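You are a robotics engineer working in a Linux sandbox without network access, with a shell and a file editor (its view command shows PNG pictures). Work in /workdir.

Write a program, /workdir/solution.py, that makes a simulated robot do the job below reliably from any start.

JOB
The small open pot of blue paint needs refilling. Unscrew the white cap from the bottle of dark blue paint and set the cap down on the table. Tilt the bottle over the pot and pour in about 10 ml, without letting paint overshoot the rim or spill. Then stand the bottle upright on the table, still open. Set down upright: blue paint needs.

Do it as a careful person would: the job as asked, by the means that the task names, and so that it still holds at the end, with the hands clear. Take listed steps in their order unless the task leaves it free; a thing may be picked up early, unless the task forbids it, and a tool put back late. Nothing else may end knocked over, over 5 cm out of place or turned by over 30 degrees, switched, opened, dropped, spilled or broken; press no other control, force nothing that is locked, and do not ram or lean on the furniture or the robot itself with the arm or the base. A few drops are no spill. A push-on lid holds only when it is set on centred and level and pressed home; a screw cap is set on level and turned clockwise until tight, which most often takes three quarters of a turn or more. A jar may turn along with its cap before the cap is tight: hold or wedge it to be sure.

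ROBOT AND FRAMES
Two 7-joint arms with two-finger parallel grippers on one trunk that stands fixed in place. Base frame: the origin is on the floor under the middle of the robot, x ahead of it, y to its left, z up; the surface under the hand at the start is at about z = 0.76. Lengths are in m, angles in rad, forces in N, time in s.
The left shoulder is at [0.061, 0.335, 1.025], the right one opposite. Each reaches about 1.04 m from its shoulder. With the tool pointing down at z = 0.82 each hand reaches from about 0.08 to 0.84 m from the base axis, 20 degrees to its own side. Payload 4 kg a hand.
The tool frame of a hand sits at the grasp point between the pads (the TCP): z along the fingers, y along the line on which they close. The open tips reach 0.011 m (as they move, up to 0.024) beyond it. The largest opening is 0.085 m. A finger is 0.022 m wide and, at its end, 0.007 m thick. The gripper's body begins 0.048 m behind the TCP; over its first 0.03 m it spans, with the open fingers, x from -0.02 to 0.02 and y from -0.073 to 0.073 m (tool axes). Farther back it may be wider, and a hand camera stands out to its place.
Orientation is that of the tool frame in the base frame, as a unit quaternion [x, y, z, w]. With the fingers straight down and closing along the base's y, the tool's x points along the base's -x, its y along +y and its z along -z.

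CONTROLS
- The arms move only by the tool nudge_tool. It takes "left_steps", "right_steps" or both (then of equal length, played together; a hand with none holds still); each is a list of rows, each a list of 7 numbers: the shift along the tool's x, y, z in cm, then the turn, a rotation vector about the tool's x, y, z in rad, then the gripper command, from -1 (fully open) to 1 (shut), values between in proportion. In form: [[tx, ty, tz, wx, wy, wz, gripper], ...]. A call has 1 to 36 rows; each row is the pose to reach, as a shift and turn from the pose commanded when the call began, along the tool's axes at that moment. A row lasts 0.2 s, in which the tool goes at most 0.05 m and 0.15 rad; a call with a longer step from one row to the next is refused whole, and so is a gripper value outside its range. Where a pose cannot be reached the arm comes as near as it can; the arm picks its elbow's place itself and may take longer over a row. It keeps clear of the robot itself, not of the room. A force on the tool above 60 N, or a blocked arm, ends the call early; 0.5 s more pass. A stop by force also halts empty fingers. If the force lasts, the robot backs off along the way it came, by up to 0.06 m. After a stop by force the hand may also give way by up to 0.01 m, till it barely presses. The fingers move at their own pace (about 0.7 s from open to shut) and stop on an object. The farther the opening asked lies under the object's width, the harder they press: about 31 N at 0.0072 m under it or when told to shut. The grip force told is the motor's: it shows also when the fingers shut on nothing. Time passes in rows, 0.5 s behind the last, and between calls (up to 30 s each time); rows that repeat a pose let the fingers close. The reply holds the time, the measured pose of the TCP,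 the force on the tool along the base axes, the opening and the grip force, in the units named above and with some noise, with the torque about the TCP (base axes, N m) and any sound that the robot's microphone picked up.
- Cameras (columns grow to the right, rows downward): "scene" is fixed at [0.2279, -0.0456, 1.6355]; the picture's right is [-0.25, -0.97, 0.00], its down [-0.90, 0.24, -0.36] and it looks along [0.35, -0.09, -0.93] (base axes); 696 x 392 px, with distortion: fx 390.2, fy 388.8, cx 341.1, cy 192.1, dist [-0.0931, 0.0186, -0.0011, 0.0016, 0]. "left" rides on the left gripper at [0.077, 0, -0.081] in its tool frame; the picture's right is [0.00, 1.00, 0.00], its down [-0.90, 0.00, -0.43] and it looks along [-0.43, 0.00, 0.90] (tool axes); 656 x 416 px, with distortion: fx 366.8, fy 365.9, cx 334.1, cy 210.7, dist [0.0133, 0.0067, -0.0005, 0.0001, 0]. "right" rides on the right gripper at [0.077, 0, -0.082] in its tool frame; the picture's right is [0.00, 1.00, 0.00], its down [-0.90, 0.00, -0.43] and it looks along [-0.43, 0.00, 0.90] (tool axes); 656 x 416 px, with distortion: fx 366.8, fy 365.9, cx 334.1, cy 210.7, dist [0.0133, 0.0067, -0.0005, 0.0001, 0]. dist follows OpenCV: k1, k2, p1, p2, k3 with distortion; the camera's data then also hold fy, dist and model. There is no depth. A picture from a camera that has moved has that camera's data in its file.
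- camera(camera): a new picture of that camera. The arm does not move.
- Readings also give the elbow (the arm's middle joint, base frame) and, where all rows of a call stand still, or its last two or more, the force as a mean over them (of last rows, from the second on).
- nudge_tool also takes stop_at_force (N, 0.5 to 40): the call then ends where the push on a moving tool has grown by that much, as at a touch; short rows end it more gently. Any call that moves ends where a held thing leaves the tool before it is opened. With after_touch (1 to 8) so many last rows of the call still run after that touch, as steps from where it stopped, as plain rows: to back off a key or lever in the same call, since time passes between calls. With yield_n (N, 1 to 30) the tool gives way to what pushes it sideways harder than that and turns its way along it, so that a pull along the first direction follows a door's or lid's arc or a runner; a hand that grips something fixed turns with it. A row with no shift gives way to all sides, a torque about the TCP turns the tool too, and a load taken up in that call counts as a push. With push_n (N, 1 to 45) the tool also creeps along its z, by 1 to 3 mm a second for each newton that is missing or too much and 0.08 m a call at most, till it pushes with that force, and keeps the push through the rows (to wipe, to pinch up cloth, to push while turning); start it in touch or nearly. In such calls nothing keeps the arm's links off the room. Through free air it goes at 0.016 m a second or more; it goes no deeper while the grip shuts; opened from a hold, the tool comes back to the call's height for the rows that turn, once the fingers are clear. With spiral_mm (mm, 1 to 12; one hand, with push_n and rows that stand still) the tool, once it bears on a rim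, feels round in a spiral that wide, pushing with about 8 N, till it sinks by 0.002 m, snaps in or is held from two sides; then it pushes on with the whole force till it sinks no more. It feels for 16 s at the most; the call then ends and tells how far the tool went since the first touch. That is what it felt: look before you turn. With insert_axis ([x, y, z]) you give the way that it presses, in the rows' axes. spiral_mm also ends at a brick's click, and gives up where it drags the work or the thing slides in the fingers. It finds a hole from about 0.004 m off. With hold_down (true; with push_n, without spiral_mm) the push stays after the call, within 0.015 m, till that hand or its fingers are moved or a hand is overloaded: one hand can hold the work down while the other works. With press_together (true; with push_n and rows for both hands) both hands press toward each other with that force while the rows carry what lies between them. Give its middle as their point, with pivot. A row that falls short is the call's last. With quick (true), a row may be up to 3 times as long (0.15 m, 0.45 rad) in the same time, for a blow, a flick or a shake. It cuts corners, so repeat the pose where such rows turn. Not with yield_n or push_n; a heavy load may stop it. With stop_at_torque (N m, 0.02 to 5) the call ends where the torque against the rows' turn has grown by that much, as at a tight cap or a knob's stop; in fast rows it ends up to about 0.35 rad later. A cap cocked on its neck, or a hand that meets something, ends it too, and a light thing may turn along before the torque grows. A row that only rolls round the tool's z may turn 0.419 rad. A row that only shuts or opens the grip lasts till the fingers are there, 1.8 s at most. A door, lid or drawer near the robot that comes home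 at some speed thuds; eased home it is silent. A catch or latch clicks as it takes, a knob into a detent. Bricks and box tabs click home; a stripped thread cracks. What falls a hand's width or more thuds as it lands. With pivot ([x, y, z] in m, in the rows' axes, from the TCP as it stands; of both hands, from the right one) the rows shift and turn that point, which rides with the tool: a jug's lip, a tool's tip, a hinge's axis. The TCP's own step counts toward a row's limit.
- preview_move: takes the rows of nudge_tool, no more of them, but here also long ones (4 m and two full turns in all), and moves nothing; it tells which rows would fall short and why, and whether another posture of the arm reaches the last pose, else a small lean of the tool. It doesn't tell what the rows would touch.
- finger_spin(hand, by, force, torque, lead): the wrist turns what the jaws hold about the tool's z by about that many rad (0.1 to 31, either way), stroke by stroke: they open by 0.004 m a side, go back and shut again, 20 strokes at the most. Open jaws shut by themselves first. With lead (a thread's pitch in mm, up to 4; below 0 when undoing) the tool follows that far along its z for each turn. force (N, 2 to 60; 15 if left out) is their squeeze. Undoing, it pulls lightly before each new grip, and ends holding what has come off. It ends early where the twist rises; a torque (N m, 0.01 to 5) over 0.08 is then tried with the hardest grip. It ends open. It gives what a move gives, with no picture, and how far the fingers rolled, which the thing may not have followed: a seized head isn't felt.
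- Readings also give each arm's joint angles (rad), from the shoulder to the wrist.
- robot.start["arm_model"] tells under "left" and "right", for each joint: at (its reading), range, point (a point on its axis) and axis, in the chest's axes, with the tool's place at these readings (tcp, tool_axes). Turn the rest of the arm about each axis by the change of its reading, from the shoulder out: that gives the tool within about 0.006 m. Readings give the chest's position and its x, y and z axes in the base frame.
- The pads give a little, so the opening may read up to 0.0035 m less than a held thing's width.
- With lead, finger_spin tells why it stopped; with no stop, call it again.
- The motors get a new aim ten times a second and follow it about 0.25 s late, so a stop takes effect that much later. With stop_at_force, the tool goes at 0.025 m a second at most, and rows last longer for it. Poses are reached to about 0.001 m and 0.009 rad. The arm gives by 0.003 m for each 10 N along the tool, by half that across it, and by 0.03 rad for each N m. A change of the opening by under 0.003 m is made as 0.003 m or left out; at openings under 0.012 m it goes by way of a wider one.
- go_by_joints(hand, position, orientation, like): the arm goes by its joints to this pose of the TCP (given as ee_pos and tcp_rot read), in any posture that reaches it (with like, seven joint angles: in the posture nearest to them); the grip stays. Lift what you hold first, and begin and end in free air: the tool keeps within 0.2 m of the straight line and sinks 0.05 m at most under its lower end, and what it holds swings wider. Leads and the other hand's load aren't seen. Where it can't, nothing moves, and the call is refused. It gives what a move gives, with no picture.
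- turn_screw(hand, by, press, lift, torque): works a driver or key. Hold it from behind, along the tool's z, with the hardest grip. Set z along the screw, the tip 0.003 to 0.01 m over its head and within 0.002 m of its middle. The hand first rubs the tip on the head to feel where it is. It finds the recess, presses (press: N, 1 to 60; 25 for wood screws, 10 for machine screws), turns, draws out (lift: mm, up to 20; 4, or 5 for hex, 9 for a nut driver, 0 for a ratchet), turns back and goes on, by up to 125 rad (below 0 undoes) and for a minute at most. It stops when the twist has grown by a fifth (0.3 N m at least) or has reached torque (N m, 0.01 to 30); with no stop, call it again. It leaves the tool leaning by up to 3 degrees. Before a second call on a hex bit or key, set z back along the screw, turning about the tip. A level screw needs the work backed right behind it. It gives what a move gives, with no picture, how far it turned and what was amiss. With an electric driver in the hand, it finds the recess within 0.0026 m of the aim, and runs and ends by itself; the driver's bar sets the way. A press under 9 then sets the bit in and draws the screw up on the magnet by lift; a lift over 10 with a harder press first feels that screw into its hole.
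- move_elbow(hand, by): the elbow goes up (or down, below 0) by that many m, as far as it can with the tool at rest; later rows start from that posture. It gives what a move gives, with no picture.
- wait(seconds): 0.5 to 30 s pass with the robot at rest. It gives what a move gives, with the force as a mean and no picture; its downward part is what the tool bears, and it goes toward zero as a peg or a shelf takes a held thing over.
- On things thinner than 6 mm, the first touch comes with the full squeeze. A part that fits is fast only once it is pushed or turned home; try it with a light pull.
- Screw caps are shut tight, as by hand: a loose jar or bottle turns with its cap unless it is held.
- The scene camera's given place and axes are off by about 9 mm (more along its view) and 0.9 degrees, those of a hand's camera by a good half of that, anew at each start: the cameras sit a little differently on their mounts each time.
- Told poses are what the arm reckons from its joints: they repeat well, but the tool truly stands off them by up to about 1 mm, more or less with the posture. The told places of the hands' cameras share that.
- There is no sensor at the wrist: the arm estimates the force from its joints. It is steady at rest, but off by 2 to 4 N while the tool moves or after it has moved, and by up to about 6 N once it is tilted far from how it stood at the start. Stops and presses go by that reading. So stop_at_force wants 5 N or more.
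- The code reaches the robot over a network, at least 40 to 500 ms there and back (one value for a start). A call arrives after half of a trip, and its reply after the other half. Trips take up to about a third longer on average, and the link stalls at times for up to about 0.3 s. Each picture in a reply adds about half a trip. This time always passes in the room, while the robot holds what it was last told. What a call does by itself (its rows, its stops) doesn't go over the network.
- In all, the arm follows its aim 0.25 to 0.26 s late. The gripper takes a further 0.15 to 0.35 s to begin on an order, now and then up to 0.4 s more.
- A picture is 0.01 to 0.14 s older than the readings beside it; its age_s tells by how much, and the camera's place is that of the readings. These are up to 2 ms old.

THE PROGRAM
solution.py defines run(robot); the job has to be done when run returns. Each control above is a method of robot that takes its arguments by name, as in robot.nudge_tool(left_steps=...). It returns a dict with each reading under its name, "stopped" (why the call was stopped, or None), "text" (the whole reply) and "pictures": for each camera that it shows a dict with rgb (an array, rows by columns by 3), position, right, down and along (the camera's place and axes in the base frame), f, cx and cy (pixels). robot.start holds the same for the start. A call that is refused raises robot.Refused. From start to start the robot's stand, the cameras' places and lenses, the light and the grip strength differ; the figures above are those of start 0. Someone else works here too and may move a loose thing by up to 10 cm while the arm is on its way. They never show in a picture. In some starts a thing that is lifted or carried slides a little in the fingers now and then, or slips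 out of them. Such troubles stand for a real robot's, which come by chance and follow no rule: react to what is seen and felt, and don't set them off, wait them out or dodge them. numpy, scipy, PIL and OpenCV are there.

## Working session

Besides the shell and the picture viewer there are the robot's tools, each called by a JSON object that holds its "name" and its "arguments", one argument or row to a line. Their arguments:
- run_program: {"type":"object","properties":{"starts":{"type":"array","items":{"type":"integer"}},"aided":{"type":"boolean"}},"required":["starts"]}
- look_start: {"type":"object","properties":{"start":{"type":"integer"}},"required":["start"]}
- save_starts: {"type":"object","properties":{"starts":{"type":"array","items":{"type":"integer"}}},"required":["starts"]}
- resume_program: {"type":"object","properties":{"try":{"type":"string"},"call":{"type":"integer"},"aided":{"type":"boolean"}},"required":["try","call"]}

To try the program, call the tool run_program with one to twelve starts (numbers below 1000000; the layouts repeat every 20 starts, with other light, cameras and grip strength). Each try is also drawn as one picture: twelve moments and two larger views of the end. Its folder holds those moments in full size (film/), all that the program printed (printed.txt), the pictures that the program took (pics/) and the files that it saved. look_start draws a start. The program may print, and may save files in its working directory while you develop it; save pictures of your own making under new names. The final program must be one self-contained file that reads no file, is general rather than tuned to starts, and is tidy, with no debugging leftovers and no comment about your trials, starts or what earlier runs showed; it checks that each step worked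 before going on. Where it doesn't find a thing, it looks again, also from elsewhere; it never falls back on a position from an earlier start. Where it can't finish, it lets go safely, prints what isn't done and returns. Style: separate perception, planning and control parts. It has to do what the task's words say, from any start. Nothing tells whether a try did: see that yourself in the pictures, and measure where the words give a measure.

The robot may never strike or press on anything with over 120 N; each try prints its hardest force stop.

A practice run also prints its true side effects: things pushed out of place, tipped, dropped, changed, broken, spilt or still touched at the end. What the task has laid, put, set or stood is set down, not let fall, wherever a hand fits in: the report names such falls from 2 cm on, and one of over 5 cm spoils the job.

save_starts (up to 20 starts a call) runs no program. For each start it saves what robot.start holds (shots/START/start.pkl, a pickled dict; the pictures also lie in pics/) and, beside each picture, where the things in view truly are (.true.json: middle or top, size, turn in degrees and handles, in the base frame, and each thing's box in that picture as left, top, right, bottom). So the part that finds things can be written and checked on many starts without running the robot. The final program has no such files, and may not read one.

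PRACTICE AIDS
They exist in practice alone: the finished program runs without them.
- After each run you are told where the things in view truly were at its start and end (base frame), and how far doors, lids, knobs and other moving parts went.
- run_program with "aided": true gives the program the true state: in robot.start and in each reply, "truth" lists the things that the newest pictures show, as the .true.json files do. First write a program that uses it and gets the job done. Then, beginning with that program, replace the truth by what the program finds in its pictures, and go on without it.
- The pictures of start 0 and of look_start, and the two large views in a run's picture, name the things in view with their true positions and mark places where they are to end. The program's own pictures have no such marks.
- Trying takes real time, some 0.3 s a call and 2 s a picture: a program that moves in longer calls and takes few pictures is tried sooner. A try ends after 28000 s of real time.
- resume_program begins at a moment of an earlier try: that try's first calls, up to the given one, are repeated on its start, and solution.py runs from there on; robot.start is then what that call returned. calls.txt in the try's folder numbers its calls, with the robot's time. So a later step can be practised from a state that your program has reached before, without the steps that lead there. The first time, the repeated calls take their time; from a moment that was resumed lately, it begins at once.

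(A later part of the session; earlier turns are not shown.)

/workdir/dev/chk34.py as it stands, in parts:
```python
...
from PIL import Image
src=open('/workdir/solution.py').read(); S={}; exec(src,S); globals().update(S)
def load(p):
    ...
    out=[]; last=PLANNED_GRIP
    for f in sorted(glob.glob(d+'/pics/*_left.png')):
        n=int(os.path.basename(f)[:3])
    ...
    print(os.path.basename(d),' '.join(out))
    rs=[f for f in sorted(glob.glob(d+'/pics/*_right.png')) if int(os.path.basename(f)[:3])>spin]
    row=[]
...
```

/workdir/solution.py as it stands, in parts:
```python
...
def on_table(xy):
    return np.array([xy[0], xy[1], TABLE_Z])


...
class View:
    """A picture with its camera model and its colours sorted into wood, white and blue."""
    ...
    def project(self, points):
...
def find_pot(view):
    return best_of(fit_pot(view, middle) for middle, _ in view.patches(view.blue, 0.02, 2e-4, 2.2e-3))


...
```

View /tmp/z.png

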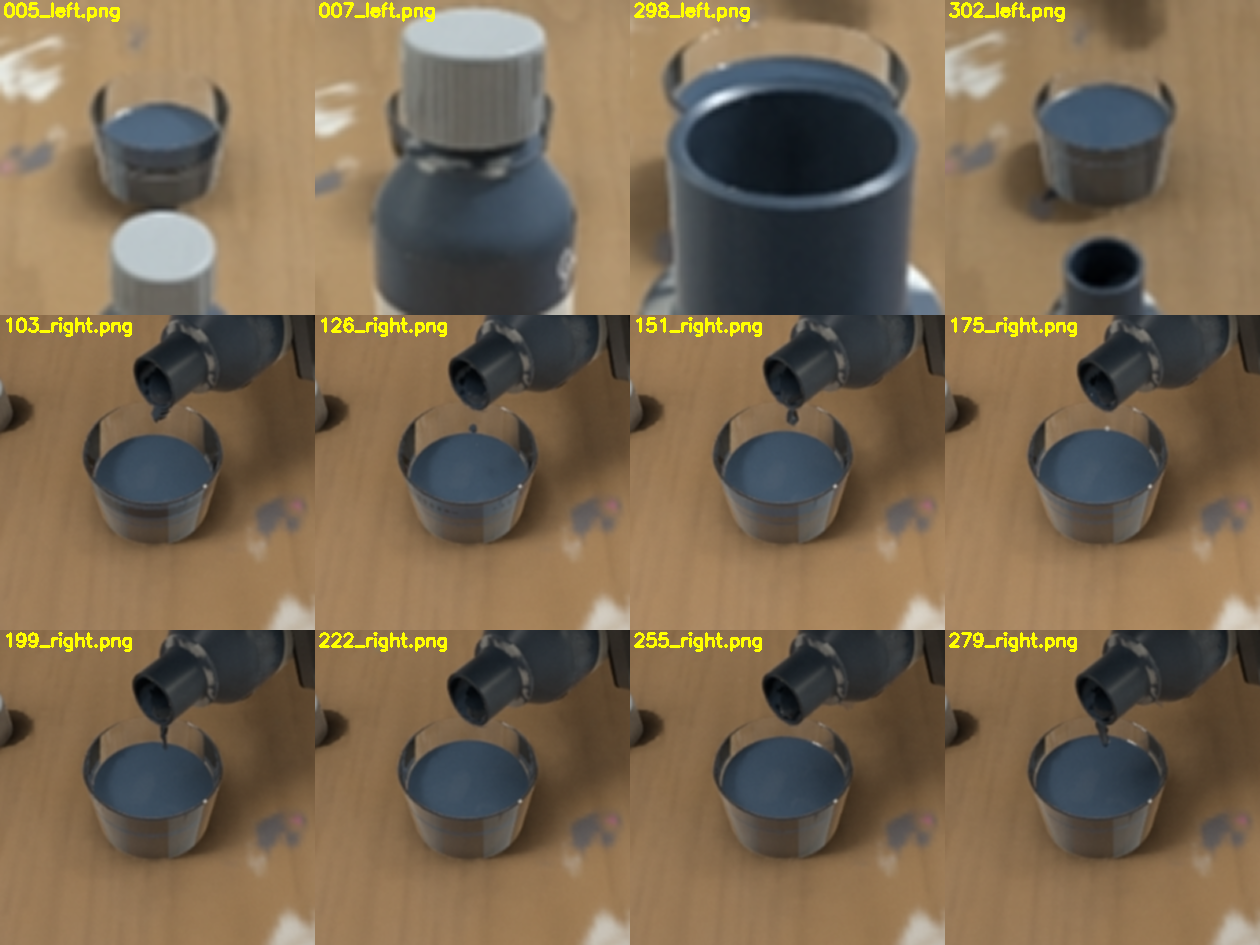

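```bash
cd /workdir/runs; python3 - <<'EOF'
import glob, numpy as np, cv2, os, json
from PIL import Image
src=open('/workdir/solution.py').read(); S={}; exec(src,S); globals().update(S)
def load(p):
    j=json.load(open(p[:-4]+'.json')); j['rgb']=np.array(Image.open(p).convert('RGB')); return j
t=[]
for d in sorted(glob.glob('034_start*'))+sorted(glob.glob('035_start*'))+sorted(glob.glob('031_start*')):
    L=sorted(glob.glob(d+'/pics/*_left.png')); R=sorted(glob.glob(d+'/pics/*_right.png'))
    pot=find_pot(View(load(R[-1]))).xy
    p=load(L[-1]); px=View(p).project(on_table(pot)+[0.005,0.012,0.005])
    im=cv2.getRectSubPix(p['rgb'],(84,70),(float(px[0]),float(px[1])))
    im=cv2.resize(im,(210,175),interpolation=cv2.INTER_CUBIC); cv2.putText(im,d[:3]+' '+d[9:],(3,14),0,0.5,(255,255,0),1); t.append(im)
Image.fromarray(np.vstack([np.hstack(t[i:i+6]) for i in range(0,36,6)])).save('/tmp/z.png')
EOF
```

```text
(no output)
```

View /tmp/z.png

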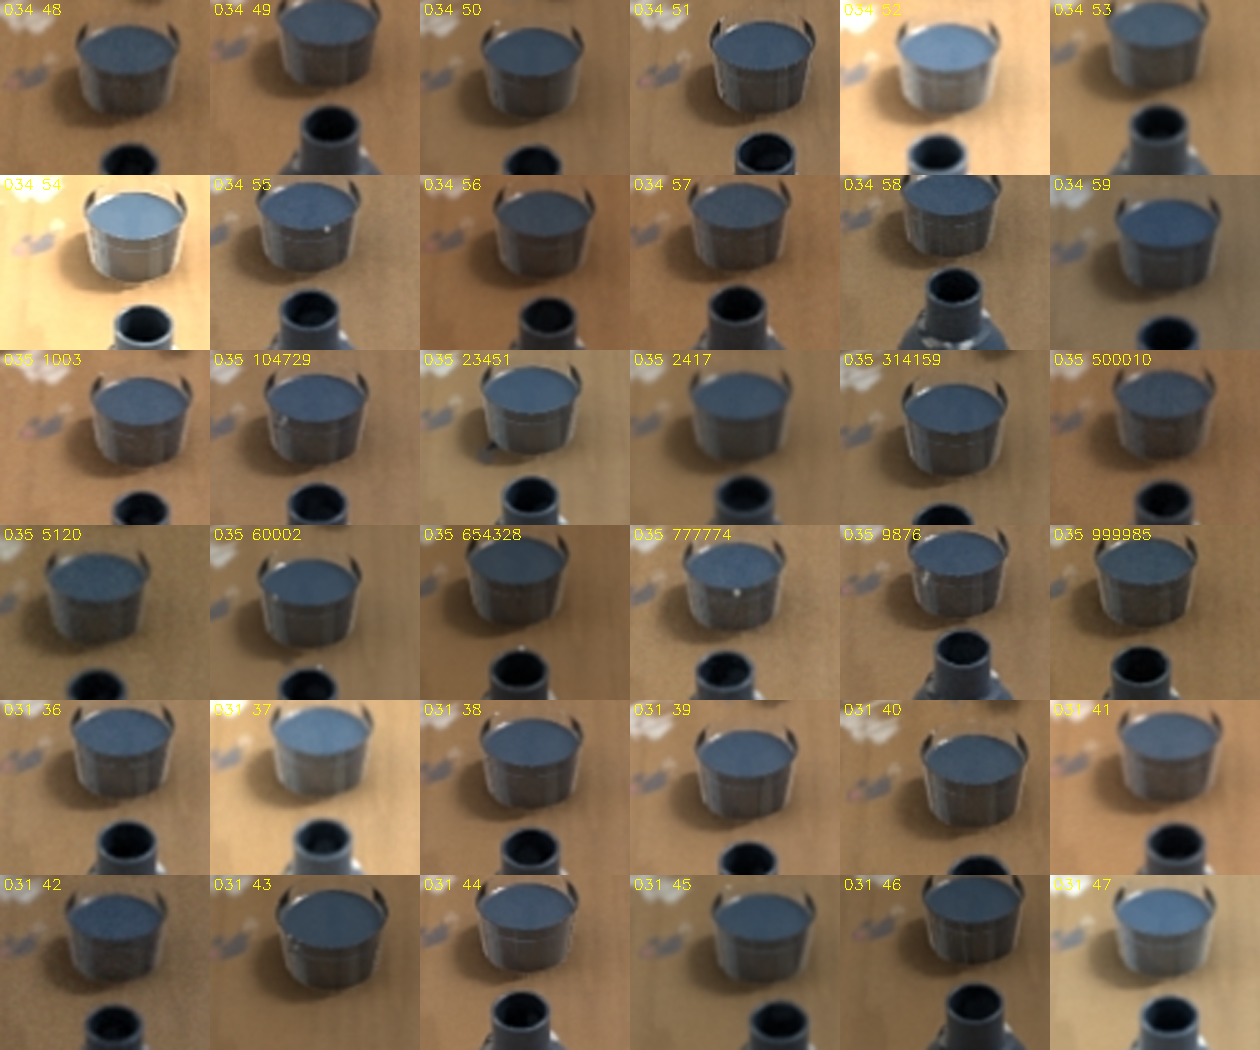

